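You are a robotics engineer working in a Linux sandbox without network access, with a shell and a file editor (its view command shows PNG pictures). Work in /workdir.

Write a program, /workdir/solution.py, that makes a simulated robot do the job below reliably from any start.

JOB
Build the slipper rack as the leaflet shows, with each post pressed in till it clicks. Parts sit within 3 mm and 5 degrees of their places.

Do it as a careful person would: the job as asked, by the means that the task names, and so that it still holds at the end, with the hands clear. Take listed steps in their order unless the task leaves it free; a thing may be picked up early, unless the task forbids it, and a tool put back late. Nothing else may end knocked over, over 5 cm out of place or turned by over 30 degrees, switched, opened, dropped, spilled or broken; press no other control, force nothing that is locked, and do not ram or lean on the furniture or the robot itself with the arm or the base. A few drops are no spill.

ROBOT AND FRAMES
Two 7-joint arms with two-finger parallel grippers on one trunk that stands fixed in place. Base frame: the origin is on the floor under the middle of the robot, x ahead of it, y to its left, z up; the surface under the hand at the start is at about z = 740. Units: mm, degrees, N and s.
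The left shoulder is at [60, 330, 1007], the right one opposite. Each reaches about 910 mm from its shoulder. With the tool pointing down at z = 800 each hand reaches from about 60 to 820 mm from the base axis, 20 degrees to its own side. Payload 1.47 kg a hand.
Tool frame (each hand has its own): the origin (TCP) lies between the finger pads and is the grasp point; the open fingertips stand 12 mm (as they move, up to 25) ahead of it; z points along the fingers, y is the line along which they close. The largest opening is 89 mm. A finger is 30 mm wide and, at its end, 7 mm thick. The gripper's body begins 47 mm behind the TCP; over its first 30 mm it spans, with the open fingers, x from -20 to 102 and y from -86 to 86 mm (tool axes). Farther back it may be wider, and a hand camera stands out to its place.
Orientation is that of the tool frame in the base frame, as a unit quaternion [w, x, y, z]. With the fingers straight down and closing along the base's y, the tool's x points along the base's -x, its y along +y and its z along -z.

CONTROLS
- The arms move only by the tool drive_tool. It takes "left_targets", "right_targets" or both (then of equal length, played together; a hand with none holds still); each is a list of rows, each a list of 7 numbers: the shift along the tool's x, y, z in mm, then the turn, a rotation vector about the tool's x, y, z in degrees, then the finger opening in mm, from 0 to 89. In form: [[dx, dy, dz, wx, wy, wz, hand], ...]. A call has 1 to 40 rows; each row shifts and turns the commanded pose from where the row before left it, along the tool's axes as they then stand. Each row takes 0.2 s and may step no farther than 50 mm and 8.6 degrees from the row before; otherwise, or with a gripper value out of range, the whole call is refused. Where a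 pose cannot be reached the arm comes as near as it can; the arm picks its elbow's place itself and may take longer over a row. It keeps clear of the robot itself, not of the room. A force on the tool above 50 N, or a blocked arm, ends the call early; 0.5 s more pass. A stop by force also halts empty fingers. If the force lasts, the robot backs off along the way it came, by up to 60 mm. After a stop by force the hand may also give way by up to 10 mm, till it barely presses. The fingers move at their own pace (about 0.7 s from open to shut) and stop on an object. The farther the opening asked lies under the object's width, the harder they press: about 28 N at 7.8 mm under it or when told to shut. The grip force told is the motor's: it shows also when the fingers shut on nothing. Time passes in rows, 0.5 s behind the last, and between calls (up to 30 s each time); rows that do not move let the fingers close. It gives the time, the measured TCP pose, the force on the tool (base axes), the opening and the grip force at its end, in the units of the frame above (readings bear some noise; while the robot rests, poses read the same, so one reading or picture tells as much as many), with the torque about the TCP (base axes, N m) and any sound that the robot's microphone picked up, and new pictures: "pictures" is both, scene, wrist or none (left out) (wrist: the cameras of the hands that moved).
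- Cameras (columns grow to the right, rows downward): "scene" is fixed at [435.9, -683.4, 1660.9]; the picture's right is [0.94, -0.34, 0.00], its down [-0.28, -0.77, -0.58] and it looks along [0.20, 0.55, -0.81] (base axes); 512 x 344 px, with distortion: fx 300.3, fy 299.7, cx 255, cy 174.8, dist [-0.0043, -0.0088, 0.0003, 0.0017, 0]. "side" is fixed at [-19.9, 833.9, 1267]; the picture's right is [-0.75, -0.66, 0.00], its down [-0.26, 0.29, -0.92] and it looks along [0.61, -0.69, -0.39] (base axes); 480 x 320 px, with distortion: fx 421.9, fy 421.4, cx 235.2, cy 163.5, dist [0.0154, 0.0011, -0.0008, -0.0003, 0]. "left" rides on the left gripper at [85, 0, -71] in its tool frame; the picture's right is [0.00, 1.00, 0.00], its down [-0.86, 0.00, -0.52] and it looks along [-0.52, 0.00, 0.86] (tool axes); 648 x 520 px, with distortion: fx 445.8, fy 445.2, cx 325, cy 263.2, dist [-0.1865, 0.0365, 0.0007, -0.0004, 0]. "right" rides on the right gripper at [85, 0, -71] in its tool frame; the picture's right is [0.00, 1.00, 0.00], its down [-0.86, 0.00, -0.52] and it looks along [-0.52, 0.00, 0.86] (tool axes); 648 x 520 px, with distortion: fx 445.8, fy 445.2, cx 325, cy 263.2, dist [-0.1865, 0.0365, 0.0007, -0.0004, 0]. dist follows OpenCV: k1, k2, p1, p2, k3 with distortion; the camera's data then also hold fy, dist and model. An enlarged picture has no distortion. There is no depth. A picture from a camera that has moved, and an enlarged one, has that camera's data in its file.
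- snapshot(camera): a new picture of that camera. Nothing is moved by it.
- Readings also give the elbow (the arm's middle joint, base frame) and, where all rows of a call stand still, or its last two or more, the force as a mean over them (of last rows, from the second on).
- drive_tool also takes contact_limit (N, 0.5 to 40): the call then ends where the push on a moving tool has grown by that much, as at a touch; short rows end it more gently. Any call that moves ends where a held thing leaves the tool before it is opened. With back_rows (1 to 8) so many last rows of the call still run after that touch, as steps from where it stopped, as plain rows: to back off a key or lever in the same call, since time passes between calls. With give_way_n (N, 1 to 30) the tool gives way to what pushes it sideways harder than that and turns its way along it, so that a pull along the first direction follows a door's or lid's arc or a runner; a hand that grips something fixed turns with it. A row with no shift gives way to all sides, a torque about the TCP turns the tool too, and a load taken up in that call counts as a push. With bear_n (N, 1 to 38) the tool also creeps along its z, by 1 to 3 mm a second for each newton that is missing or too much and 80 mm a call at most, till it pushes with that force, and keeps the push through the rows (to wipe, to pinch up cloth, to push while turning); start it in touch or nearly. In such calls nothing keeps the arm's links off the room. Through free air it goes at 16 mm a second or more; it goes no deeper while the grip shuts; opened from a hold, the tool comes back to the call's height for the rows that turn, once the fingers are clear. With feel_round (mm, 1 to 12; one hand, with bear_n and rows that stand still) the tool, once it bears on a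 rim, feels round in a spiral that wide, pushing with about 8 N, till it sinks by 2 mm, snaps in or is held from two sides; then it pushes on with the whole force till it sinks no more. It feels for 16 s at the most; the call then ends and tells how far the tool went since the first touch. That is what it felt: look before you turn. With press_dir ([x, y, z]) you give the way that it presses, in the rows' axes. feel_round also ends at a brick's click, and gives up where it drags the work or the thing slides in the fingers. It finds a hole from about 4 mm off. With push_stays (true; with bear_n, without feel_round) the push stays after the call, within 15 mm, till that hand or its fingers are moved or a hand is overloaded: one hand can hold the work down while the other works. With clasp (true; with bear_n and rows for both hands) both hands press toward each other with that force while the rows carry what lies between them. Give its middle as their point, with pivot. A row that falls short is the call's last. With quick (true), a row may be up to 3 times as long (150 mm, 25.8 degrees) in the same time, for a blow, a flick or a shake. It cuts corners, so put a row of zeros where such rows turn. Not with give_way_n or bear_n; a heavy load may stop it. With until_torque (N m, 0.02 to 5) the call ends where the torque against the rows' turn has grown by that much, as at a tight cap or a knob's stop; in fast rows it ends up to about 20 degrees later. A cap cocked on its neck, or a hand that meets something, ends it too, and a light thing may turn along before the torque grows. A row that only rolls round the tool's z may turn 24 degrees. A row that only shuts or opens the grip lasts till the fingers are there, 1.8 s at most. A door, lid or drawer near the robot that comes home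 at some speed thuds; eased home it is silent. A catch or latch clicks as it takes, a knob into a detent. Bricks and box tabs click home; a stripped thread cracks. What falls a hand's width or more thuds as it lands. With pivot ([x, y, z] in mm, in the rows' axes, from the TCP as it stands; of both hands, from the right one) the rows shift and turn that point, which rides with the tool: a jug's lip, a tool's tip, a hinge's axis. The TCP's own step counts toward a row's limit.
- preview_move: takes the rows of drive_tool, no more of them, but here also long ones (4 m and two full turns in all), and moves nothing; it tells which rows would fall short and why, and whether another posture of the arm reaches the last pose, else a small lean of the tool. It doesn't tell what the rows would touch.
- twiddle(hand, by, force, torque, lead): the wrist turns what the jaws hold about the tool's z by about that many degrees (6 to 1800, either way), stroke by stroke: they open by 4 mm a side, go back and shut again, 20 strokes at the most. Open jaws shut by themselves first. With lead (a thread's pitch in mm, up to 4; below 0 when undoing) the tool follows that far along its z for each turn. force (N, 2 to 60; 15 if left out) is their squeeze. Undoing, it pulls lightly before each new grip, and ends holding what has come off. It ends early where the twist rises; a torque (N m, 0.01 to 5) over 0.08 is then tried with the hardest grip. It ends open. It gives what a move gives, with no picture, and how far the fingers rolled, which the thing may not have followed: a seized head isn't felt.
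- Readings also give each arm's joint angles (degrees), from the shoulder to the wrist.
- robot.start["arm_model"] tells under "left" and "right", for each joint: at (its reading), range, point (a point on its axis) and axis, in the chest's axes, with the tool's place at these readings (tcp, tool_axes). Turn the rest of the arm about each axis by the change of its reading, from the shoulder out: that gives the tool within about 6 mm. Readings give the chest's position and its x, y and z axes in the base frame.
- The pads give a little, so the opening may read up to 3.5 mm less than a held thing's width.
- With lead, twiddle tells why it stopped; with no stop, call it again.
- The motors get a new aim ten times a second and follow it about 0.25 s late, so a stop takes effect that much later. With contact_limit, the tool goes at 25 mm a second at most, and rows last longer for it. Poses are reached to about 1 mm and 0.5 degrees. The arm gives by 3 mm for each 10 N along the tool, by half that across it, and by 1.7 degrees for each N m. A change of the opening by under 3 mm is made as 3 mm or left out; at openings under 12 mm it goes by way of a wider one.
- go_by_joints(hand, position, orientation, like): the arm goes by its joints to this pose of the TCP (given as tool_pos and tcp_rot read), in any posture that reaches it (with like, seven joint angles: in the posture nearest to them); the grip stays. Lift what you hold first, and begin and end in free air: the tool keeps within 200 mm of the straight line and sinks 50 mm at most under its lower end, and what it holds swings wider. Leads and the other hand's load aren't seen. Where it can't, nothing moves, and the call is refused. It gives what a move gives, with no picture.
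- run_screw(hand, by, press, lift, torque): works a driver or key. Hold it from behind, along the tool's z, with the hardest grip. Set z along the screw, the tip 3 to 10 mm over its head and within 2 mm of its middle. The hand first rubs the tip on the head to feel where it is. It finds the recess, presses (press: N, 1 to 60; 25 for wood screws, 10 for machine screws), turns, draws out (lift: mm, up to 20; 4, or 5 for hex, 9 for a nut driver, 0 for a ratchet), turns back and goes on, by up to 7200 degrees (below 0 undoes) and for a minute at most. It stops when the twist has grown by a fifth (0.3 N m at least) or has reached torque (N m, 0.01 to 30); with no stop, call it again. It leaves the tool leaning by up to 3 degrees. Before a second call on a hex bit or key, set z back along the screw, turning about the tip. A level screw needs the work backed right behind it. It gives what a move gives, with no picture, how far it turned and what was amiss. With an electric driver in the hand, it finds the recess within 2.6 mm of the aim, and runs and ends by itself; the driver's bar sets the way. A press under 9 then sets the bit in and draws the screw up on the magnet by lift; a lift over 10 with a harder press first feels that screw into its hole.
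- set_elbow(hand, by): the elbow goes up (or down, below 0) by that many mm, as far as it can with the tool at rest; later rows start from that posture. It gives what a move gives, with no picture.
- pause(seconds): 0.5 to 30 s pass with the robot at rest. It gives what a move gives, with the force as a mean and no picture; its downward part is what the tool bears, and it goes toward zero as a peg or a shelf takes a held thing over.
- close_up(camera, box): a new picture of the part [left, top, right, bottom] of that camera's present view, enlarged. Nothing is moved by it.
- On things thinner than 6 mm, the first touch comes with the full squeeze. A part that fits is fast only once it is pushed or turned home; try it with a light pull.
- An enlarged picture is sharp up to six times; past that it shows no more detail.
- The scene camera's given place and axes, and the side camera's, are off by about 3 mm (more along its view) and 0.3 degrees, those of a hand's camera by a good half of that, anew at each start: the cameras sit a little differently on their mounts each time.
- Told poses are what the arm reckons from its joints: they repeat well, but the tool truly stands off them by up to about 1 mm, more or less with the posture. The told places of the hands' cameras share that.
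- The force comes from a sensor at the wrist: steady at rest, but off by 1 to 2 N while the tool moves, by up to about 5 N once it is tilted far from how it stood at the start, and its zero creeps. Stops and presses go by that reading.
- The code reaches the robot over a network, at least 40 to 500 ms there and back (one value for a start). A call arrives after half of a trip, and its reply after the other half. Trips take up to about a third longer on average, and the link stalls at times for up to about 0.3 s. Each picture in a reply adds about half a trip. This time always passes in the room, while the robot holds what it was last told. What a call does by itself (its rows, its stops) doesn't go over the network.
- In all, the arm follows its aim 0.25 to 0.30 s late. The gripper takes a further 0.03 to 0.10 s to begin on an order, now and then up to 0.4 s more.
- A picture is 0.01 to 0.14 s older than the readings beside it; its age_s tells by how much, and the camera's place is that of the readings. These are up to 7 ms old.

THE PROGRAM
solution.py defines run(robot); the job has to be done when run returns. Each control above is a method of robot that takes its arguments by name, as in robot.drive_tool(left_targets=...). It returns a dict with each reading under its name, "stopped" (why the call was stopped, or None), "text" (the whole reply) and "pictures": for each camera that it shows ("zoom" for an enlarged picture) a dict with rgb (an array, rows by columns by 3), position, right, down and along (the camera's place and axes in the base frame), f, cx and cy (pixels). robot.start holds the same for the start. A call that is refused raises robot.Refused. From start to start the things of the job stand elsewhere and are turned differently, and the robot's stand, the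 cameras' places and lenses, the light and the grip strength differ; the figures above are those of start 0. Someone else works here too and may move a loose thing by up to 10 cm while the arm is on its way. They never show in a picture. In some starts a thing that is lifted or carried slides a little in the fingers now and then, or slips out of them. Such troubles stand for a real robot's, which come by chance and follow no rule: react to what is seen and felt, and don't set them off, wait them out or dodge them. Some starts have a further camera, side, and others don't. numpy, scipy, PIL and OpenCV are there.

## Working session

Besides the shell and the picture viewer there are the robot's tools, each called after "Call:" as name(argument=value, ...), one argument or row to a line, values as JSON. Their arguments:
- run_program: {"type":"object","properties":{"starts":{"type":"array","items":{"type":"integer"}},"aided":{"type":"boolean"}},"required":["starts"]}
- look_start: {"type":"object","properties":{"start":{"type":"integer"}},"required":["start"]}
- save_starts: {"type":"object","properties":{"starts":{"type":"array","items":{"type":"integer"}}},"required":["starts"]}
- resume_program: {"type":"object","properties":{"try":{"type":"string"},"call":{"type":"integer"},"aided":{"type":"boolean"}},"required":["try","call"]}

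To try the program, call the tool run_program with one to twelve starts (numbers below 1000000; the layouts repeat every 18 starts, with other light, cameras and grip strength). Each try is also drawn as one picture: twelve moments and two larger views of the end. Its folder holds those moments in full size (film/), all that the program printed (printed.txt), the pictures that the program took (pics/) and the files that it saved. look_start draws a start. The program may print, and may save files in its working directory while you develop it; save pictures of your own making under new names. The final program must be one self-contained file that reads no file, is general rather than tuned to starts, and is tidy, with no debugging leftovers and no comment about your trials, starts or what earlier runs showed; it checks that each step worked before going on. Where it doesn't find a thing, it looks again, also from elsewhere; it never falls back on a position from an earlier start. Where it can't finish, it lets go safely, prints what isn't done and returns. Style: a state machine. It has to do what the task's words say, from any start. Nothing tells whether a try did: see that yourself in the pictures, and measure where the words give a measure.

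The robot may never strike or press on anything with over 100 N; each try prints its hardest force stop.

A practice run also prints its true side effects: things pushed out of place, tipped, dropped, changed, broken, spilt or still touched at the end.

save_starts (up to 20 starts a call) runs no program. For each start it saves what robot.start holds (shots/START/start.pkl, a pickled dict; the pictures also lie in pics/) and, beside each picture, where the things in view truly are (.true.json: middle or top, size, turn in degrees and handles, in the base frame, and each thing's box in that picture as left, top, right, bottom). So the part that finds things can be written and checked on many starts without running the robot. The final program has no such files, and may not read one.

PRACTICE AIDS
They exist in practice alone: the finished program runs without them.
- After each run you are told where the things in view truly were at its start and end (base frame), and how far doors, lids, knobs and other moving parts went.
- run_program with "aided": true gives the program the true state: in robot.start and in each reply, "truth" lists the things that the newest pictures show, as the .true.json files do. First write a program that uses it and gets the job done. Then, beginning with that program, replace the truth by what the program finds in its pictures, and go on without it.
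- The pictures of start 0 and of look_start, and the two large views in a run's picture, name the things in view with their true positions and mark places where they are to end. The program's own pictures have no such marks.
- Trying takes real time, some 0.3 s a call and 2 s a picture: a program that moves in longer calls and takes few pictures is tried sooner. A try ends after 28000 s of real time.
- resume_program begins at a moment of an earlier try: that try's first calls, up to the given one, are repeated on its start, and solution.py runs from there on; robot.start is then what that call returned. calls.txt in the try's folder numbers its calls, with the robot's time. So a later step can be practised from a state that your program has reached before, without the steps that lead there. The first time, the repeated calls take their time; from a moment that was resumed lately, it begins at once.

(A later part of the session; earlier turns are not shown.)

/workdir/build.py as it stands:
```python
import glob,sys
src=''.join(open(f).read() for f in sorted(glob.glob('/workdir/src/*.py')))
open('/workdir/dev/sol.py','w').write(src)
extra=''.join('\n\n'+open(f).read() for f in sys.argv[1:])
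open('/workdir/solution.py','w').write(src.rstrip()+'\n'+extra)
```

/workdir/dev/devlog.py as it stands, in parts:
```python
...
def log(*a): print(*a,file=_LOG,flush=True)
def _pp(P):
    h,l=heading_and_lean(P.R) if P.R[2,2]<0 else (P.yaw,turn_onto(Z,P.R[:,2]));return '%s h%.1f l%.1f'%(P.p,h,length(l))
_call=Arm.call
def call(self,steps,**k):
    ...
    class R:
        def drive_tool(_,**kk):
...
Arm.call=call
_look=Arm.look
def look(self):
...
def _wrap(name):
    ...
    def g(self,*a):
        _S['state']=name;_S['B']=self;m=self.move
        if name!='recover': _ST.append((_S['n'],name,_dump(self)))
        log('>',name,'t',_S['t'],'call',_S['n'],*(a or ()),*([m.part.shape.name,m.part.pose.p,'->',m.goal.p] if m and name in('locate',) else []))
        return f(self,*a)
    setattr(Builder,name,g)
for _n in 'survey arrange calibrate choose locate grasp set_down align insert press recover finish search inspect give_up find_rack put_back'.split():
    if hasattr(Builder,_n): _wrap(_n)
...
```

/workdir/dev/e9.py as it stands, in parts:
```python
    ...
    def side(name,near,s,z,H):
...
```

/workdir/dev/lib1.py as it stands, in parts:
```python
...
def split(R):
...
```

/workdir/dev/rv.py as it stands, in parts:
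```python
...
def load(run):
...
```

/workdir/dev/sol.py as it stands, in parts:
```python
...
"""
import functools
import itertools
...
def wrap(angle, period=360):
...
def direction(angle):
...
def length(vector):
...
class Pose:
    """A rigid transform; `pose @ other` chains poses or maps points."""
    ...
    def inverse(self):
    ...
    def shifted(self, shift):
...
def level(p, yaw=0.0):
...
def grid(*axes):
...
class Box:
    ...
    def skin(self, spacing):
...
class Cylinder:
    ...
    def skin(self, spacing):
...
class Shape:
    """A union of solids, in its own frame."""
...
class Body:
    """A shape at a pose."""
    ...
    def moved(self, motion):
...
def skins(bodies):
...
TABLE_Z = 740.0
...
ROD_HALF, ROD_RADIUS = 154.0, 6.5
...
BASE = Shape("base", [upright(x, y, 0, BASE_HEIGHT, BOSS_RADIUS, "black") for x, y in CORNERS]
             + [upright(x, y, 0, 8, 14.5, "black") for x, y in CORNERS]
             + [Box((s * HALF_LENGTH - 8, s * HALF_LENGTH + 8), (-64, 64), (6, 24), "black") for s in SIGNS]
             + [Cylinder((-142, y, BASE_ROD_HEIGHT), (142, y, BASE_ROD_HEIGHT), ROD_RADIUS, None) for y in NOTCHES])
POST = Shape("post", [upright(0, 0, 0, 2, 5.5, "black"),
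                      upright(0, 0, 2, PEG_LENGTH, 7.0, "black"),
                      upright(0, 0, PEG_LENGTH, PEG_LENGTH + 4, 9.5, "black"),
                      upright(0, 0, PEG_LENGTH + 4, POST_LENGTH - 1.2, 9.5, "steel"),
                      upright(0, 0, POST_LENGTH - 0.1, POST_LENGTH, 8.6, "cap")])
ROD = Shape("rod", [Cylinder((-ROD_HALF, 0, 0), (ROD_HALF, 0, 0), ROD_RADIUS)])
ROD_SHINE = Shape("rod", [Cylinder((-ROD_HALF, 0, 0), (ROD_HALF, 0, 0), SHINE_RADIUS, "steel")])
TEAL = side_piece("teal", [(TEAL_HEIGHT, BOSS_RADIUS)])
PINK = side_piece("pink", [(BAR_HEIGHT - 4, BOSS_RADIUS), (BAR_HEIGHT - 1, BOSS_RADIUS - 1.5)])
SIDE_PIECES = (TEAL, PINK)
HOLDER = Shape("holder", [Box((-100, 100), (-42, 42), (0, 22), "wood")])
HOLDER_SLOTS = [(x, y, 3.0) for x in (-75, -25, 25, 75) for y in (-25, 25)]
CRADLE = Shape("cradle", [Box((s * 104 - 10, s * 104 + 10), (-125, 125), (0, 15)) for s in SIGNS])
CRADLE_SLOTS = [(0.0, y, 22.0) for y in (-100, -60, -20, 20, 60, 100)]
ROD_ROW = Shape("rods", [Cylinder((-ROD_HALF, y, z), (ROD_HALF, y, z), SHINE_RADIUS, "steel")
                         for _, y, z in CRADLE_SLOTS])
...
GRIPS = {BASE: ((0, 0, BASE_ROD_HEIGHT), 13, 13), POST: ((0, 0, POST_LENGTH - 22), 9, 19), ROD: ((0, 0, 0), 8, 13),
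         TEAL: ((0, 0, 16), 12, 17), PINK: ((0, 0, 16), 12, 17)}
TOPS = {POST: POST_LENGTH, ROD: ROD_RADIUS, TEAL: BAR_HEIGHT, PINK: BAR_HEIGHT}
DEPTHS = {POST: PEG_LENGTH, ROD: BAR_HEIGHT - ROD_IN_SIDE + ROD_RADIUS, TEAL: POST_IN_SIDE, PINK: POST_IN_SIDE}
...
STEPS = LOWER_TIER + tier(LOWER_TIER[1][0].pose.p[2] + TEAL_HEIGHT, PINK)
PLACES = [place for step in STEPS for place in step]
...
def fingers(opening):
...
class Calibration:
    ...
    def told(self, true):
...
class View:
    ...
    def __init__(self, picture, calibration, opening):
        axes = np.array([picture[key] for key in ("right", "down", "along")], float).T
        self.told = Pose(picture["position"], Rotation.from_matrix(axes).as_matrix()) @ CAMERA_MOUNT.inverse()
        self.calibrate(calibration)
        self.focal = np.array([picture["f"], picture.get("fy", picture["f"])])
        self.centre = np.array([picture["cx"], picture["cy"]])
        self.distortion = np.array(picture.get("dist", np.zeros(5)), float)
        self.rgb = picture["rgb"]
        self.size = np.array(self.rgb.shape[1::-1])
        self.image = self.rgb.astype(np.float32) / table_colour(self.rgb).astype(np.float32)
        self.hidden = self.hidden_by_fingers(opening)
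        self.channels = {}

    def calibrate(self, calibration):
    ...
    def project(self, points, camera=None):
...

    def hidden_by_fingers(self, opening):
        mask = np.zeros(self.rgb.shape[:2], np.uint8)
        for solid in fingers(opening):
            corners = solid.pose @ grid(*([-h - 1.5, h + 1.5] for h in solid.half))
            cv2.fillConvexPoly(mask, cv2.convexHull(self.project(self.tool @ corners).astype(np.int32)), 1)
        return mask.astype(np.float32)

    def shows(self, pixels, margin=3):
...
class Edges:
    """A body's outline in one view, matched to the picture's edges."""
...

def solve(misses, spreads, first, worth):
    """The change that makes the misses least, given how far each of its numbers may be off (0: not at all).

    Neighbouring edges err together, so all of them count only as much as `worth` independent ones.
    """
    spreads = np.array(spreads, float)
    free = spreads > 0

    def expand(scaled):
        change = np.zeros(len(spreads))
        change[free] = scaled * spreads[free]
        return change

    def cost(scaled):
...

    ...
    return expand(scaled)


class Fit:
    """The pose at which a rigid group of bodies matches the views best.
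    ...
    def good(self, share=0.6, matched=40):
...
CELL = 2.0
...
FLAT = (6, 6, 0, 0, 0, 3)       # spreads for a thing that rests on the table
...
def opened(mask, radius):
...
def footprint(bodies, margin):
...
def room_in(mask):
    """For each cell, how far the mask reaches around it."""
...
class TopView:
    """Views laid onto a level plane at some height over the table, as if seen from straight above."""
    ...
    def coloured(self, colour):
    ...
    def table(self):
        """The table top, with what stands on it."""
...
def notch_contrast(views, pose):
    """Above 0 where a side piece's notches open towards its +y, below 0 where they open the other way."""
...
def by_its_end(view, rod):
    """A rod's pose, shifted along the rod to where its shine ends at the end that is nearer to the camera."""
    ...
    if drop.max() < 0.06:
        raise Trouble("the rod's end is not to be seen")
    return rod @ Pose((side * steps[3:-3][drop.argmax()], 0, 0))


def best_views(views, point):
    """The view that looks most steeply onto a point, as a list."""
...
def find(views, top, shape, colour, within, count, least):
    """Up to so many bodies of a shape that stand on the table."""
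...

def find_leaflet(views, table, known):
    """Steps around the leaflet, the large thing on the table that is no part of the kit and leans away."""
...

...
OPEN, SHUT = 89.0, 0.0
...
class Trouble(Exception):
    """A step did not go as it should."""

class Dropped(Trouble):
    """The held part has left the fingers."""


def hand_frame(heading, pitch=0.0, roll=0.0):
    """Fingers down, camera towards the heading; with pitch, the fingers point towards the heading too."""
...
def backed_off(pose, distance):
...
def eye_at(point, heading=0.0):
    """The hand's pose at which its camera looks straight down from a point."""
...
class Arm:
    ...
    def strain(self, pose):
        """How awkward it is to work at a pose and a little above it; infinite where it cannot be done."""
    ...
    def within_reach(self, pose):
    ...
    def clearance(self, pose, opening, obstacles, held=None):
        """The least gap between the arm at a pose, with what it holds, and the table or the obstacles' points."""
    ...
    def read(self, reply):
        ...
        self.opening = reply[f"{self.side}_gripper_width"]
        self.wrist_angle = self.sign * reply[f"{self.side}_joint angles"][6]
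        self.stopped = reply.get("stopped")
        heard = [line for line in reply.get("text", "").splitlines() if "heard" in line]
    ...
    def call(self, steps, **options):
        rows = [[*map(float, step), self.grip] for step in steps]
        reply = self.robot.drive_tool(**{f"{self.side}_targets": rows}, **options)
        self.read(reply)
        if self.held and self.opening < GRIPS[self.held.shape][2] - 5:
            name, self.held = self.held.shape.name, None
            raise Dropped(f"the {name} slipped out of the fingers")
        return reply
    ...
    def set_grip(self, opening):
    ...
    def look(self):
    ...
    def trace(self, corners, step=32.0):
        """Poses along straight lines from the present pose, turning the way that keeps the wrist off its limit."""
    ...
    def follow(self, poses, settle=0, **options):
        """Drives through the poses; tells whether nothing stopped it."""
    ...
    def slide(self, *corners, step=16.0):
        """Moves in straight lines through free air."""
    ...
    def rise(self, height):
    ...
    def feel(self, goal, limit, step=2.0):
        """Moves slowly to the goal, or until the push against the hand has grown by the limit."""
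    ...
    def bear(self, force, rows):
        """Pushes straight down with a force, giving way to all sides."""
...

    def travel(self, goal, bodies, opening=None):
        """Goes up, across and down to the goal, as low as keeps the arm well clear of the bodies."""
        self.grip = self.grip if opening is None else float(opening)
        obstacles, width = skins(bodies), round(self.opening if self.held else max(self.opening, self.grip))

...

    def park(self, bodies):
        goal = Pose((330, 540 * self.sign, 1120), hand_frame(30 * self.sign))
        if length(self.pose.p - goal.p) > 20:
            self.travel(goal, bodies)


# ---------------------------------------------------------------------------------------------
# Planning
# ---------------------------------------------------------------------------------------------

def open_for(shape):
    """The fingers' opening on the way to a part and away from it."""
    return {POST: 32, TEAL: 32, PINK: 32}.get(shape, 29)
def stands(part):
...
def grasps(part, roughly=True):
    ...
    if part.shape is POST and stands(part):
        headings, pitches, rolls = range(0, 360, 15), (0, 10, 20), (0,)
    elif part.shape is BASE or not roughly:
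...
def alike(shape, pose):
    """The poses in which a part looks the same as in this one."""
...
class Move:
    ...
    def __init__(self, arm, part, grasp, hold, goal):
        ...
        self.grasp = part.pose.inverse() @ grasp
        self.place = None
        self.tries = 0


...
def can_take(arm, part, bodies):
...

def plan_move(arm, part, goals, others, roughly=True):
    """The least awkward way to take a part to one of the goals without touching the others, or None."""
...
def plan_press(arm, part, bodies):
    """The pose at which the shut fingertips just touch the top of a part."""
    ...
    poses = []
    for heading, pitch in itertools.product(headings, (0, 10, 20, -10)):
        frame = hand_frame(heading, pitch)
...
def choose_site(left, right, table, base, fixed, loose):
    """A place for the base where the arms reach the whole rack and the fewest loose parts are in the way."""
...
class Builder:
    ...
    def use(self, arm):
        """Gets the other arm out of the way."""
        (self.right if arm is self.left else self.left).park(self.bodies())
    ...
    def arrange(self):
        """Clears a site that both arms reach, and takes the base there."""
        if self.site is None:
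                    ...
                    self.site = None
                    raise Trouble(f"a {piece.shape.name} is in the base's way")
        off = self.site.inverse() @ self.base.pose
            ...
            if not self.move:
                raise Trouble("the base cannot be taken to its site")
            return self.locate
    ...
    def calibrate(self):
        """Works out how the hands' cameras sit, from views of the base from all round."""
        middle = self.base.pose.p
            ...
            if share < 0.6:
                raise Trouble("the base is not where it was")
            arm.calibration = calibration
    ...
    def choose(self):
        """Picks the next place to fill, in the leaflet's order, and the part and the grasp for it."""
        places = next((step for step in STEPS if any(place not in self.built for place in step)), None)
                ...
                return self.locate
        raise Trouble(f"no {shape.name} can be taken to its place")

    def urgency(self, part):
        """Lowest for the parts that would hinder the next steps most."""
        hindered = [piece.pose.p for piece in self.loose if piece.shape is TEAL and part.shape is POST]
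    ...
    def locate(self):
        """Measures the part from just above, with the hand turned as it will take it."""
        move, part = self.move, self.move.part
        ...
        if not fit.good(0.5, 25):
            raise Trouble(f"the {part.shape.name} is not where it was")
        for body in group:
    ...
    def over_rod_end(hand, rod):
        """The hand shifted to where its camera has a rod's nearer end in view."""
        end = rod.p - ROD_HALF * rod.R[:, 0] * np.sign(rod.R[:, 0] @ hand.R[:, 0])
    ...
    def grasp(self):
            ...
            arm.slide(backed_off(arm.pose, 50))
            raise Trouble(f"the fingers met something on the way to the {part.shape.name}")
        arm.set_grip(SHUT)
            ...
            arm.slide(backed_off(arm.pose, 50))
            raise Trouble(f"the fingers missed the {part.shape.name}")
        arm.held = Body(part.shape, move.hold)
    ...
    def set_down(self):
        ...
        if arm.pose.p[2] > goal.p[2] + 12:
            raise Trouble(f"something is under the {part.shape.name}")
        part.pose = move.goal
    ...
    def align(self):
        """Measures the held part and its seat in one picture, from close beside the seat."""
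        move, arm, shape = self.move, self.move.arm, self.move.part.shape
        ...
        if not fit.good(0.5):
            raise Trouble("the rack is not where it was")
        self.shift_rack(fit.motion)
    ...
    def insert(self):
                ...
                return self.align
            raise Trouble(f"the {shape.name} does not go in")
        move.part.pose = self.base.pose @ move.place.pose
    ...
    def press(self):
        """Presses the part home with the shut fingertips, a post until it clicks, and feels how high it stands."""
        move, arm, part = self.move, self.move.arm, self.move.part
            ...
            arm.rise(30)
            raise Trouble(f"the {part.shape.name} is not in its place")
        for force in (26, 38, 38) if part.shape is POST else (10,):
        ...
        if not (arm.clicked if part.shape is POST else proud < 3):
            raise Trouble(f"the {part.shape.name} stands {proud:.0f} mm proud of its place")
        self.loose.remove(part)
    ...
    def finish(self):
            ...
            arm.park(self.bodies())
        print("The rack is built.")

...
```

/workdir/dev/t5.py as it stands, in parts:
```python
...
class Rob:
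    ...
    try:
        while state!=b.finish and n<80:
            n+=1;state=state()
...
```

```bash
cd /workdir && python - <<'E'
def sub(f,a,b):
    s=open(f).read();assert s.count(a)==1,(f,a,s.count(a));open(f,'w').write(s.replace(a,b))
# ---- arm
f='src/e_arm.py'
sub(f,'''        self.wrist_angle = self.sign * reply[f"{self.side}_joint angles"][6]
''','''        joints = reply[f"{self.side}_joint angles"]
        self.winding, self.wrist_angle = abs(joints[2]), self.sign * joints[6]
''')
sub(f,'''        reply = self.robot.drive_tool(**{f"{self.side}_targets": rows}, **options)
        self.read(reply)
''','''        return self.order(self.robot.drive_tool, **{f"{self.side}_targets": rows}, **options)

    def order(self, control, **arguments):
        try:
            reply = control(**arguments)
        except self.robot.Refused as refusal:
            raise Trouble(f"the robot refused a move ({refusal})") from None
        self.read(reply)
''')
sub(f,'''    def travel(self, goal, bodies, opening=None):
        """Goes up, across and down to the goal, as low as keeps the arm well clear of the bodies."""
        self.grip = self.grip if opening is None else float(opening)
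        obstacles''','''    def wiggle(self, shift):
        """Shifts to and fro, keeping up its push."""
        self.call(np.outer([1, 0, 0, -1, -1, 0, 0, 1, 0], np.r_[shift @ self.told.R, 0, 0, 0]))

    def travel(self, goal, bodies, opening=None):
        if self.winding > 90:
            self.park(bodies)
        self.grip = self.grip if opening is None else float(opening)
        self.cross(goal, bodies)

    def cross(self, goal, bodies):
        """Goes up, across and down to the goal, as low as keeps the arm well clear of the bodies."""
        obstacles''')
s=open(f).read();i=s.index('    def park(')
open(f,'w').write(s[:i]+'''    def park(self, bodies):
        """Goes aside. The upper arm stands upright there, so it can unwind while the hand stays where it is."""
        goal = Pose((480, 540 * self.sign, 1060), hand_frame(25 * self.sign))
        if length(self.pose.p - goal.p) > 20 or self.winding > 45:
            self.cross(goal, bodies)
        if self.winding > 45:
            x, y, z, w = map(float, Rotation.from_matrix(goal.R).as_quat())
            self.order(self.robot.go_by_joints, hand=self.side, position=goal.p.tolist(), orientation=[w, x, y, z],
                       like=[-25.0, 10.0, 0.0, 100.0, 0.0, 75.0, 0.0])


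''')
sub(f,'''class Dropped(Trouble):
    """The held part has left the fingers."""


''','')
sub(f,'raise Dropped(','raise Trouble(')
# ---- vision
f='src/c_vision.py'
sub(f,'''        self.hidden = self.hidden_by_fingers(opening)
        self.channels = {}
''','''        self.hidden = np.zeros(self.rgb.shape[:2], np.float32)
        self.channels = {}
        for solid in fingers(opening):
            self.cover(self.tool @ solid.pose @ grid(*([-h - 1.5, h + 1.5] for h in solid.half)))
''')
sub(f,'''    def hidden_by_fingers(self, opening):
        mask = np.zeros(self.rgb.shape[:2], np.uint8)
        for solid in fingers(opening):
            corners = solid.pose @ grid(*([-h - 1.5, h + 1.5] for h in solid.half))
            cv2.fillConvexPoly(mask, cv2.convexHull(self.project(self.tool @ corners).astype(np.int32)), 1)
        return mask.astype(np.float32)
''','''    def cover(self, points, margin=0):
        hull = cv2.convexHull(self.project(points).astype(np.int32))
        cv2.fillConvexPoly(self.hidden, hull, 1)
        if margin:
            cv2.polylines(self.hidden, [hull], True, 1, 2 * margin)

    def without(self, bodies, margin=3):
        """The same view, with the bodies blanked out by so many pixels around them."""
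        view = copy.copy(self)
        view.hidden = self.hidden.copy()
        for body in bodies:
            for solid in body.shape.solids:
                view.cover(body.pose @ solid.skin(40.0), margin)
        return view
''')
sub(f,'''def solve(misses''','''def presence(views, body, colour, blockers):
    """The share of a body's outline that shows where it should, in the view that shows the most of it."""
    edges = [Edges(view, body, colour, blockers, 4) for view in views]
    return max(len(edge.points) / max(edge.expected, 12) for edge in edges)


def solve(misses''')
sub('src/a_geometry.py','import functools','import copy\nimport functools')
# ---- planning
f='src/f_planning.py'
sub(f,'''        self.place = None
        self.tries = 0
''','''        self.home = part.pose
        self.place = None
        self.tries = 0
        self.returns = 0
''')
sub(f,'range(0, 360, 15), (0, 10, 20), (0,)','range(0, 360, 15), (0, 10, 20, 30), (0,)')
sub(f,'itertools.product(headings, (0, 10, 20, -10))','itertools.product(headings, (0, 10, 20, 30, -10))')
E
cat > src/g_builder.py <<'E'
# ---------------------------------------------------------------------------------------------
# The job, as a state machine: each state is a method that returns the next one
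# ---------------------------------------------------------------------------------------------

SURVEY_EYES = {"right": [(610, -420, 1260), (610, -140, 1260)],
               "left": [(580, 170, 1260), (570, 530, 1260), (800, 420, 1200)]}
SURVEY_SHIFTS = [(0, 0, 0), (-70, 90, 0), (60, -90, -20)]
RACK_COLOURS = ["black", "teal", "pink", "cap"]
HOVER = 12.0            # of a part over its seat
MOST_TRIES = 4          # at seating a part, before it is put back
MOST_TROUBLES = 10      # since the last part was built in


class Builder:
    def __init__(self, robot):
        self.left, self.right = Arm(robot, "left"), Arm(robot, "right")
        self.table = None
        self.base = None
        self.site = None        # where the base is to stand
        self.fixtures = []
        self.loose = []
        self.built = {}         # the part in each filled place
        self.silent = []        # posts that are in, but did not click
        self.move = None
        self.calibrated = False
        self.unsure = False     # whether the table has to be looked over again
        self.troubles = 0

    def run(self, state):
        while state:
            try:
                state = state()
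            except Trouble as trouble:
                state = self.recover(trouble)

    # What is where

    def rack(self):
        return [self.base, *self.built.values()] if self.base else []

    def bodies(self, without=None):
        return [body for body in (*self.fixtures, *self.loose, *self.rack()) if body is not without]

    def others(self):
        return self.bodies(self.move.part)

    def side_pieces(self):
        return [part for part in self.loose if part.shape in SIDE_PIECES]

    def wanted(self, shape):
        return sum(place.shape is shape and place not in self.built for place in PLACES)

    def shift_rack(self, motion):
        for body in self.rack():
            body.pose = motion @ body.pose

    def use(self, arm):
        """Gets the other arm out of the way."""
        (self.right if arm is self.left else self.left).park(self.bodies())
        return arm

    def go_on(self):
        if self.unsure:
            return self.survey
        return self.choose if self.built else self.arrange

    # States that prepare the work

    def survey(self):
        """Looks over the whole table, from other spots after each trouble, and finds the kit."""
        shift = SURVEY_SHIFTS[self.troubles % len(SURVEY_SHIFTS)]
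        views = []
        for arm in (self.right, self.left):
            self.use(arm).park(self.bodies())
            for eye in SURVEY_EYES[arm.side]:
                arm.travel(arm.within_reach(eye_at(np.add(eye, shift))), self.bodies(), OPEN)
                views.append(arm.look())
        self.take_stock(views)
        missing = [shape.name for shape in TOPS if sum(part.shape is shape for part in self.loose) < self.wanted(shape)]
        if missing and self.troubles < len(SURVEY_SHIFTS):
            raise Trouble(f"a {missing[0]} is not to be seen")
        self.unsure = False
        return self.go_on

    def take_stock(self, views):
        top = TopView(views, 18)
        if not self.built:
            self.table = top.table()
        self.take_stock_of_rack(views, top)
        if not self.built:
            holders = find(views, top, HOLDER, "wood", self.table, 1, 0.4)
            rows = find(views, top, ROD_ROW, "steel", self.table, 1, 0.5)
            if not (holders and rows):
                raise Trouble("the posts and rods are not to be seen")
            self.fixtures = [holders[0], Body(CRADLE, rows[0].pose)]
        holder, cradle = self.fixtures[:2]
        posts = [Body(POST, holder.pose @ Pose(slot)) for slot in HOLDER_SLOTS]
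        rods = [Body(ROD, cradle.pose @ Pose(slot)) for slot in CRADLE_SLOTS]
        self.loose = [post for post in posts if presence(views, post, "cap", self.rack()) > 0.55]
        self.loose += [rod for rod in rods if presence(views, Body(ROD_SHINE, rod.pose), "steel", self.rack()) > 0.5]
        blanked = [view.without([*self.rack(), *self.loose]) for view in views]
        top = TopView(blanked, 18)
        for shape in SIDE_PIECES:
            self.loose += find(blanked, top, shape, shape.name, self.table, self.wanted(shape), 0.5)
        if not self.built:
            self.fixtures += find_leaflet(views, self.table, self.bodies())

    def take_stock_of_rack(self, views, top):
        found = [base.pose for base in find(views, top, BASE, "black", self.table, 1, 0.3 if self.built else 0.6)]
        if not self.built and found:
            self.base = Body(BASE, found[0])
            return
        if self.built:
            last = self.base.pose
            for pose in (last, *(level(pose.p, last.yaw + wrap(pose.yaw - last.yaw, 180)) for pose in found)):
                rack = [body.moved(pose @ last.inverse()) for body in self.rack()]
                fit = Fit(best_views(views, pose.p), rack, RACK_COLOURS, pose, FLAT)
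                if fit.good(0.55):
                    self.shift_rack(fit.pose @ last.inverse())
                    return
        raise Trouble("the base is not to be seen")

    def arrange(self):
        """Clears a site that both arms reach, and takes the base there."""
        if self.site is None:
            movable = [piece for piece in self.side_pieces() if can_take(self.left, piece, self.bodies())]
            fixed = [body for body in self.bodies(self.base) if body not in movable]
            self.site = choose_site(self.left, self.right, self.table, self.base, fixed, movable)
        base = Body(BASE, self.site)
        rack = [base, *(place.moved(self.site) for place in PLACES)]
        for piece in self.side_pieces():
            in_the_way = (footprint([piece], 14) & footprint([base], 0)).any()
            if in_the_way or can_take(self.left, piece, [piece]) and not can_take(self.left, piece, [piece, *rack]):
                self.move = self.plan_aside(piece)
                if self.move:
                    return self.locate
                if in_the_way:
                    self.site = None
                    raise Trouble(f"a {piece.shape.name} is in the base's way")
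        off = self.site.inverse() @ self.base.pose
        if length(off.p) > 14 or abs(wrap(off.yaw, 180)) > 5:
            for arm in (self.left, self.right):
                self.move = plan_move(arm, self.base, alike(BASE, self.site), self.bodies(self.base))
                if self.move:
                    return self.locate
            self.site = None
            raise Trouble("the base cannot be taken to its site")
        return self.choose if self.calibrated else self.calibrate

    def spare_spots(self, piece):
        site = self.base.pose if self.built else self.site
        taken = [*self.bodies(piece), Body(Shape("site", [Box((-205, 205), (-130, 130), (0, 1))]), site)]
        return spare_spots(self.left, self.table, taken, site)

    def plan_aside(self, piece):
        for spot in self.spare_spots(piece):
            move = plan_move(self.left, piece, alike(BASE, spot), self.bodies(piece))
            if move:
                return move
        return None

    def calibrate(self):
        """Works out how the hands' cameras sit, from views of the base from all round."""
        middle = self.base.pose.p
        for arm in (self.left, self.right):
            self.use(arm)
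            outward = arm.outward(middle)
            poses = [Pose(middle + 70 * direction(outward + twist) + height * Z, hand_frame(outward + twist))
                     for twist, height in ((-100, 250), (0, 170), (100, 250))]
            poses += [eye_at(middle + height * Z, outward) for height in (300, 480)]
            views = []
            for pose in poses:
                arm.travel(arm.within_reach(pose), self.bodies(), OPEN)
                views.append(arm.look())
            calibration, share = calibrate(views, self.base.pose)
            if share < 0.6:
                raise Trouble("the base is not where it was")
            arm.calibration = calibration
        self.calibrated = True
        return self.survey

    def choose(self):
        """Picks the next place to fill, in the leaflet's order, and the part and the grasp for it."""
        places = next((step for step in STEPS if any(place not in self.built for place in step)), None)
        if places is None:
            return self.inspect
        places = [place for place in places if place not in self.built]
        shape = places[0].shape
        arm = self.right if shape is ROD else self.left
        parts = sorted((part for part in self.loose if part.shape is shape), key=self.urgency)
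        for part, place in itertools.product(parts, places):
            self.move = plan_move(arm, part, alike(shape, self.base.pose @ place.pose), self.bodies(part), shape is ROD)
            if self.move:
                self.move.place, self.move.goal = place, self.base.pose.inverse() @ self.move.goal
                return self.locate
        for part in parts if shape in SIDE_PIECES else ():
            self.move = self.plan_aside(part)
            if self.move:
                return self.locate
        raise Trouble(f"no {shape.name} can be taken to its place")

    def urgency(self, part):
        """Lowest for the parts that would hinder the next steps most."""
        hindered = [piece.pose.p for piece in self.loose if piece.shape is TEAL and part.shape is POST]
        return min([length(part.pose.p - self.base.pose.p) - 100, *(length(part.pose.p - p) for p in hindered)])

    # States that move one part

    def locate(self):
        """Measures the part from just above, with the hand turned as it will take it."""
        move, part = self.move, self.move.part
        arm = self.use(move.arm)
        grasp = part.pose @ move.grasp
        if part.shape is ROD:
            eye = self.over_rod_end(grasp, part.pose)
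        else:
            eye = backed_off(grasp, {POST: 55, BASE: 150}.get(part.shape, 75))
        arm.travel(arm.within_reach(eye), self.bodies(), open_for(part.shape))
        view = arm.look()
        colours = {POST: ["wood", "cap"], ROD: ["steel"], BASE: ["black"], TEAL: ["teal"], PINK: ["pink"]}[part.shape]
        spreads = {POST: (3, 3, 0, 0, 0, 0.3), ROD: (0, 3, 0, 0, 0, 0.1)}.get(part.shape, FLAT)
        group = [part]
        if part.shape is POST:
            group = [body for body in (*self.fixtures, *self.loose) if body.shape in (HOLDER, POST)]
        looks = [Body(ROD_SHINE, part.pose)] if part.shape is ROD else group
        fit = Fit([view], looks, colours, part.pose, spreads, [body for body in self.bodies() if body not in group], 22)
        if not fit.good(0.5, 25):
            raise Trouble(f"the {part.shape.name} is not where it was")
        for body in group:
            body.pose = fit.motion @ body.pose
        if part.shape is ROD:
            part.pose = by_its_end(view, part.pose)
        if part.shape in SIDE_PIECES and notch_contrast([view], part.pose) < 0:
            part.pose = part.pose @ level((0, 0, 0), 180)
            self.troubles += 1
            return self.go_on if self.troubles <= MOST_TROUBLES else self.give_up
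        move.home = part.pose
        return self.grasp

    @staticmethod
    def over_rod_end(hand, rod):
        """The hand shifted to where its camera has a rod's nearer end in view."""
        end = rod.p - ROD_HALF * rod.R[:, 0] * np.sign(rod.R[:, 0] @ hand.R[:, 0])
        return Pose(end - hand.R @ (25, 0, 85), hand.R)

    def grasp(self):
        move, arm, part = self.move, self.move.arm, self.move.part
        grasp = part.pose @ move.grasp
        arm.travel(backed_off(grasp, 50), self.bodies(), open_for(part.shape))
        if not arm.feel(grasp, 8, 4.0) and length(arm.pose.p - grasp.p) > 3:
            arm.slide(backed_off(arm.pose, 50))
            raise Trouble(f"the fingers met something on the way to the {part.shape.name}")
        arm.set_grip(SHUT)
        if abs(arm.opening - GRIPS[part.shape][2]) > 3.5:
            arm.set_grip(open_for(part.shape))
            arm.slide(backed_off(arm.pose, 50))
            raise Trouble(f"the fingers missed the {part.shape.name}")
        arm.held = Body(part.shape, move.hold)
        arm.slide(arm.pose.shifted(40 * Z), step=8.0)
        return self.find_rack if move.place else self.set_down

    def set_down(self):
        """Stands the held part on the table, or back in its holder."""
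        move, arm, part = self.move, self.move.arm, self.move.part
        goal = move.goal @ arm.held.pose.inverse()
        if part.shape not in (POST, ROD):
            half = part.shape.skin[:, 0].max()
            arm.travel(arm.within_reach(goal.shifted(goal.R @ (half - 75, 55, 0) + (half + 60) * Z)), self.others())
            view = arm.look()
            view = view.without([arm.held.moved(view.tool)], 25).without(self.others(), 8)
            if is_taken(view, Body(part.shape, move.goal), self.table):
                raise Trouble(f"something lies where the {part.shape.name} is to stand")
        arm.travel(goal.shifted(55 * Z), self.others())
        if arm.feel(goal.shifted(8 * Z), 7, 4.0):
            arm.feel(goal.shifted(-3 * Z), 6, 1.5)
        if arm.pose.p[2] > goal.p[2] + 12:
            raise Trouble(f"something is under the {part.shape.name}")
        part.pose = move.goal
        self.let_go(arm)
        return self.go_on

    @staticmethod
    def let_go(arm):
        opening, arm.held = open_for(arm.held.shape), None
        arm.set_grip(opening)
        arm.rise(45)

    def find_rack(self):
        """Measures the whole rack from above, since pressing shifts it and someone may have moved it."""
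        move, arm = self.move, self.move.arm
        hand = self.base.pose @ move.goal @ arm.held.pose.inverse()
        top = skins(self.rack())[:, 2].max()
        eye = backed_off(Pose(self.base.pose.p + (top - TABLE_Z) / 2 * Z, hand.R), 260)
        arm.travel(arm.within_reach(eye.shifted(max(0, top + 130 - eye.p[2]) * Z)), self.others())
        view = arm.look()
        view = view.without([arm.held.moved(view.tool)], 10)
        fit = Fit([view], self.rack(), RACK_COLOURS, self.base.pose, (6, 6, 0, 0, 0, 2), self.others(), 14)
        if not fit.good(0.5):
            raise Trouble("the rack is not where it was")
        self.shift_rack(fit.motion)
        return self.align

    def align(self):
        """Measures the held part and its seat in one picture, from close beside the seat."""
        move, arm, shape = self.move, self.move.arm, self.move.part.shape
        seat = self.base.pose @ move.goal
        hand = seat @ arm.held.pose.inverse()
        if shape is ROD:
            eye = self.over_rod_end(hand, seat)
        else:
            aside = hand.R[:, 1] * np.sign(hand.R[:, 1] @ (self.base.pose.p - seat.p)) * (-34 if shape is POST else 45)
            eye = hand.shifted(aside + (DEPTHS[shape] + HOVER + 4) * Z)
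        arm.travel(arm.within_reach(eye), self.others())
        view = arm.look()
        held = self.measure_held(arm, view)
        fit = Fit([view], self.rack(), RACK_COLOURS, Pose(seat.p, self.base.pose.R), (3, 3, 0, 0, 0, 0.3), [held], 14)
        if not fit.good(0.4, 25):
            raise Trouble("the rack is not where it was")
        self.shift_rack(fit.motion)
        return self.insert

    def measure_held(self, arm, view):
        held = arm.held.moved(view.tool)
        if held.shape is not ROD:
            colours = ["cap", "black"] if held.shape is POST else [held.shape.name]
            tilt = 3.0 if self.move.tries else 0.3
            fit = Fit([view], [held], colours, view.tool, (0.8, 0.5, 4, 0.15, tilt, 0.1), reach=30)
            if fit.good(0.4, 20):
                held = held.moved(fit.motion)
                arm.held = held.moved(view.tool.inverse())
        return held

    def insert(self):
        """Lowers the held part onto its seat, and lets the chamfers lead it in."""
        move, arm, shape = self.move, self.move.arm, self.move.part.shape
        seat = self.base.pose @ move.goal
        hand, depth = seat @ arm.held.pose.inverse(), DEPTHS[shape]
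        over = hand.shifted((depth + HOVER) * Z)
        arm.slide(Pose(np.r_[over.p[:2], max(over.p[2], arm.pose.p[2])], over.R), over, step=16.0)
        arm.slide(hand.shifted((depth + 6) * Z), step=3.0)
        arm.clicked = False
        arm.follow(arm.trace([hand.shifted((depth + 4) * Z), hand.shifted(-2 * Z)], 2.0), contact_limit=4)
        for _ in range(3):
            before = arm.pose.p[2]
            if before - hand.p[2] < 4:
                break
            arm.bear(9, 4)
            if before - arm.pose.p[2] < 0.5:
                break
        if shape is ROD and arm.pose.p[2] - hand.p[2] > 2:
            arm.wiggle(3 * seat.R[:, 0])
        if arm.force[2] > 3:
            arm.bear(1, 3)
        if arm.pose.p[2] - hand.p[2] > depth - 7 and shape is not ROD:
            arm.slide(over)
            return self.try_again(self.align, f"the {shape.name} does not go in")
        move.part.pose = self.base.pose @ move.place.pose
        self.let_go(arm)
        return self.press

    def try_again(self, state, complaint):
        self.move.tries += 1
        if self.move.tries >= MOST_TRIES:
            raise Trouble(complaint)
        return state

    def press(self):
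        """Presses the part home with the shut fingertips, a post until it clicks, and feels how high it stands."""
        move, arm, part = self.move, self.move.arm, self.move.part
        touch = plan_press(arm, part, self.bodies())
        arm.travel(touch.shifted(22 * Z), self.bodies(), SHUT)
        arm.slide(touch.shifted(12 * Z))
        unloaded = arm.force
        if arm.feel(touch.shifted(-6 * Z), 5, 1.5) and (arm.force - unloaded)[2] < 2:
            raise Trouble(f"the {part.shape.name} is not in its place")
        if part.shape is POST:
            for force in (26, 38, 38, 38):
                if not arm.clicked:
                    arm.bear(force, 5)
            if not arm.clicked:
                arm.call([np.r_[-Z @ arm.told.R, 0, 0, 0]] * 5)
        else:
            arm.bear(10, 5)
        proud = arm.pose.p[2] - touch.p[2]
        arm.bear(1, 6 if part.shape is POST else 3)
        arm.rise(25)
        if proud > 3 and not (part.shape is POST and arm.clicked):
            part.pose = self.base.pose @ move.goal.shifted(proud * Z)
            return self.try_again(self.grasp, f"the {part.shape.name} stands {proud:.0f} mm proud of its place")
        if part.shape is POST and not arm.clicked:
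            move.tries += 1
            if move.tries < MOST_TRIES:
                return self.press
            self.silent.append(part)
        self.loose.remove(part)
        self.built[move.place] = part
        self.troubles = 0
        return self.choose

    # States after a trouble

    def recover(self, trouble):
        print(f"Trouble: {trouble}.")
        self.troubles += 1
        self.unsure = True
        if self.troubles > MOST_TROUBLES + 2:
            return self.report
        return self.give_up if self.troubles > MOST_TROUBLES else self.withdraw

    def withdraw(self):
        """Lifts a hand that is low. What it holds is put back, so that the table can be looked over again."""
        for arm in (self.left, self.right):
            if arm.pose.p[2] < 1050:
                arm.rise(60)
        return self.put_back if self.move and self.move.arm.held else self.survey

    def put_back(self):
        move, arm, part = self.move, self.move.arm, self.move.part
        spots = [move.home]
        if part.shape is BASE:
            spots += alike(BASE, self.site)
        elif part.shape in SIDE_PIECES:
            spots += [pose for spot in self.spare_spots(part) for pose in alike(BASE, spot)]
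        obstacles = skins(self.others())
        spots = [spot for spot in spots if can_release(arm, arm.held, spot, obstacles)] or spots
        move.place, move.goal = None, spots[move.returns % len(spots)]
        move.returns += 1
        return self.set_down

    # Ends

    def inspect(self):
        """Looks whether the top tier lies as it should."""
        arm = self.use(self.right)
        arm.travel(arm.within_reach(eye_at(self.base.pose.p + 560 * Z, arm.outward(self.base.pose.p))),
                   self.bodies(), OPEN)
        view = arm.look()
        fit = Fit([view], self.rack(), RACK_COLOURS, self.base.pose, FLAT, reach=14)
        if not fit.good(0.5):
            raise Trouble("the rack is not where it was")
        self.shift_rack(fit.motion)
        for place in STEPS[-1]:
            if presence([view], Body(ROD_SHINE, self.built[place].pose), "steel", ()) < 0.3:
                del self.built[place]
                raise Trouble("a rod has left its place")
        return self.finish

    def give_up(self):
        """Lowers what a hand still holds until it rests, and lets go of it."""
        for arm in (self.left, self.right):
            if arm.held:
                arm.feel(arm.pose.shifted((TABLE_Z - arm.pose.p[2]) * Z), 5, 5.0)
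                self.let_go(arm)
        return self.finish

    def finish(self):
        for arm in (self.right, self.left):
            arm.park(self.bodies())
        return self.report

    def report(self):
        undone = [f"{self.wanted(shape)} x {shape.name} not in place" for shape in TOPS if self.wanted(shape)]
        if self.silent:
            undone.append(f"{len(self.silent)} x post pressed without a click")
        print("Not done: " + ", ".join(undone) + "." if undone else "The rack is built.")


def run(robot):
    builder = Builder(robot)
    builder.run(builder.survey)
E
python - <<'E'
def sub(f,a,b):
    s=open(f).read();assert s.count(a)==1,(f,a,s.count(a));open(f,'w').write(s.replace(a,b))
sub('/workdir/src/d_finding.py','def find_leaflet','''def is_taken(view, body, table):
    """Whether a view shows some part where a body is to stand."""
    top = TopView([view], 14)
    parts = np.any([top.coloured(colour) for colour in ("teal", "pink", "black")], axis=0)
    return (opened(parts, 4) & footprint([body], 10) & (room_in(table) > 14)).sum() * CELL ** 2 > 60


def find_leaflet''')
f='/workdir/src/f_planning.py'
sub(f,'def plan_move','''def can_release(arm, held, goal, obstacles):
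    hand = goal @ held.pose.inverse()
    return arm.strain(hand) < np.inf and arm.clearance(hand, open_for(held.shape), obstacles) > 1.5


def plan_move''')
f='/workdir/dev/devlog.py'
s=open(f).read();i=s.index('_call=Arm.call');j=s.index('_look=Arm.look')
s=s[:i]+'''_order=Arm.order
def order(self,control,**k):
    def c(**kk):
        rep=control(**kk);_S['n']+=1;_S['t']=rep['t'];_S['rep']=rep;return rep
    try: return _order(self,c,**k)
    finally:
        rep=_S['rep']
        ex=[l[:42] if "force on the tool changed" in l else l[:260] for l in rep['text'].split('\\n') if not l.startswith(('left_','right_','chest','t:','left joints','right joints')) and l.strip()]
        log('    #%d %s n%d'%(_S['n'],self.side[0],len(k.get(self.side+'_targets',()))),_pp(self.pose),'F',self.force,'w',self.opening,'J',*[round(x) for x in rep[self.side+'_joint angles']],ex or '')
Arm.order=order
_pres=presence
def presence(views,body,*a):
    r=_pres(views,body,*a);_S.setdefault('pres',[]).append('%s%.2f'%(body.shape.name[0],r));return r
'''+s[j:]
s=s.replace("        _S['state']=name;","        if _S.get('pres'): log('   presence',*_S.pop('pres'))\n        _S['state']=name;")
s=s.replace("search inspect give_up find_rack put_back","search inspect give_up find_rack put_back withdraw report")
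open(f,'w').write(s)
E
cat > dev/t16.py <<'E'
from rv import *
from t5 import Rob
import sol
P=[];p0=sol.presence
def pr(v,b,*a):
    r=p0(v,b,*a);P.append(round(r,2));return r
sol.presence=pr
for s in (18,19,20,21,22,23,24,26,27):
    V=[v for v in load(f'016_start{s}') if v.state=='survey']
    for vs in (V[:5],V[5:10]):
        if not vs: continue
        P.clear();b=Builder(Rob());t=time.time();b.take_stock(vs)
        print(s,'%.1fs'%(time.time()-t),len(b.loose),min(P[:8]),min(P[8:]))
E
python dev/t16.py
```

```text
18 5.2s 18 1.0 1.0
19 5.1s 18 1.0 0.99
19 5.0s 18 1.0 0.99
20 4.9s 18 1.0 1.0
20 5.1s 18 1.0 1.0
21 5.1s 18 1.0 1.0
21 4.9s 18 1.0 0.99
22 4.9s 18 1.0 0.99
22 4.9s 18 1.0 1.0
23 5.1s 18 1.0 0.99
23 5.1s 18 1.0 1.0
24 5.0s 18 1.0 0.99
24 4.8s 18 1.0 0.99
26 5.2s 18 1.0 1.0
26 4.9s 18 1.0 0.99
27 5.0s 18 1.0 1.0
27 4.9s 18 1.0 1.0
```

```bash
cd /workdir && python - <<'E'
def sub(f,a,b):
    s=open(f).read();assert s.count(a)==1,(f,a,s.count(a));open(f,'w').write(s.replace(a,b))
f='src/g_builder.py'
sub(f,"(6, 6, 0, 0, 0, 2), self.others(), 14)","(6, 6, 0, 0, 0, 2), reach=14)")
sub(f,'''        self.silent = []        # posts that are in, but did not click
''','''        self.unpressed = []     # parts that are in their places, but not known to be home
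''')
sub(f,'''            return self.survey
        return self.choose if''','''            return self.survey
        if self.move and self.move.part in self.unpressed:
            return self.press
        return self.choose if''')
sub(f,'''        move.part.pose = self.base.pose @ move.place.pose
        self.let_go(arm)
        return self.press
''','''        move.part.pose = seat
        self.loose.remove(move.part)
        self.built[move.place] = move.part
        self.unpressed.append(move.part)
        self.let_go(arm)
        return self.press

    def take_out(self, place):
        """Counts the part in a place as loose again."""
        part = self.built.pop(place)
        self.unpressed = [other for other in self.unpressed if other is not part]
        self.loose.append(part)
''')
sub(f,'''            return self.try_again(self.align, f"the {shape.name} does not go in")
''','''            move.tries += 1
            if move.tries < MOST_TRIES:
                return self.align
            raise Trouble(f"the {shape.name} does not go in")
''')
sub(f,'''    def try_again(self, state, complaint):
        self.move.tries += 1
        if self.move.tries >= MOST_TRIES:
            raise Trouble(complaint)
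        return state

''','')
sub(f,'''            raise Trouble(f"the {part.shape.name} is not in its place")
''','''            self.take_out(move.place)
            raise Trouble(f"the {part.shape.name} is not in its place")
''')
s=open(f).read();i=s.index('        if proud > 3 and not');j=s.index('    # States after a trouble')
s=s[:i]+'''        move.tries += 1
        if arm.clicked if part.shape is POST else proud < 3:
            self.unpressed.remove(part)
            self.troubles = 0
            return self.choose
        if move.tries > MOST_TRIES:
            return self.choose if proud < 3 else self.give_up
        if proud < 3:
            return self.press
        self.take_out(move.place)
        part.pose = part.pose.shifted(proud * Z)
        return self.grasp

'''+s[j:]
open(f,'w').write(s)
sub(f,'''                del self.built[place]
''','''                self.take_out(place)
''')
sub(f,'''        if self.silent:
            undone.append(f"{len(self.silent)} x post pressed without a click")
''','''        undone += [f"a {part.shape.name} not pressed home" for part in self.unpressed]
''')
E
python build.py dev/devlog.py && python dev/t5.py 6 10 15 | cut -c1-330
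```

```text
Traceback (most recent call last):
  File "/workdir/dev/t5.py", line 18, in <module>
    n+=1;state=state()
               ~~~~~^^
  File "/workdir/dev/sol.py", line 1604, in inspect
    arm = self.use(self.right)
  File "/workdir/dev/sol.py", line 1220, in use
    (self.right if arm is self.left else self.left).park(self.bodies())
    ~~~~~~~~~~~~~~~~~~~~~~~~~~~~~~~~~~~~~~~~~~~~~~~~~~~~^^^^^^^^^^^^^^^
  File "/workdir/dev/sol.py", line 986, in park
    self.cross(goal, bodies)
    ~~~~~~~~~~^^^^^^^^^^^^^^
  File "/workdir/dev/sol.py", line 974, in cross
    if not self.follow(poses, settle=1):
           ~~~~~~~~~~~^^^^^^^^^^^^^^^^^
  File "/workdir/dev/sol.py", line 924, in follow
    self.call(steps[first:first + ROWS_IN_CALL], **options)
    ~~~~~~~~~^^^^^^^^^^^^^^^^^^^^^^^^^^^^^^^^^^^^^^^^^^^^^^
  File "/workdir/dev/sol.py", line 873, in call
    return self.order(self.robot.drive_tool, **{f"{self.side}_targets": rows}, **options)
                      ^^^^^^^^^^^^^^^^^^^^^
AttributeError: 'Rob' object has no attribute 'drive_tool'
```

```bash
cd /workdir && sed -i 's/state!=b.finish/state!=b.inspect/' dev/t5.py && python dev/t5.py 6 10 15 | cut -c1-330; python -m pyflakes solution.py 2>/dev/null | head
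```

```text
6 (array([508.,  18.]), 72) 2s  *pi0/1 *ba1/1 po0/0 po0/0 po0/0 po0/1 te1/0 te1/0 ro0/0 ro0/0 ro0/0 po0/0 po0/0 po0/0 po10/10 pi6/0 pi1/0 ro0/0 ro0/0 ro0/0
10 (array([516.,  98.]), 90) 1s  *ba0/1 po2/0 po0/0 po0/0 po20/10 te1/0 te7/0 ro0/0 ro0/0 ro0/0 po10/10 po0/0 po10/10 po10/10 pi1/0 *pi48/31 pi1/0 ro15/13 ro0/3 ro0/0
15 (array([516.,  50.]), 90) 1s  *ba1/1 po0/0 po0/0 po0/0 po0/8 te1/0 te1/0 ro0/0 ro0/1 ro0/1 po12/10 po10/10 po10/10 po10/10 pi1/0 pi30/30 ro0/0 ro0/1 ro0/4
```

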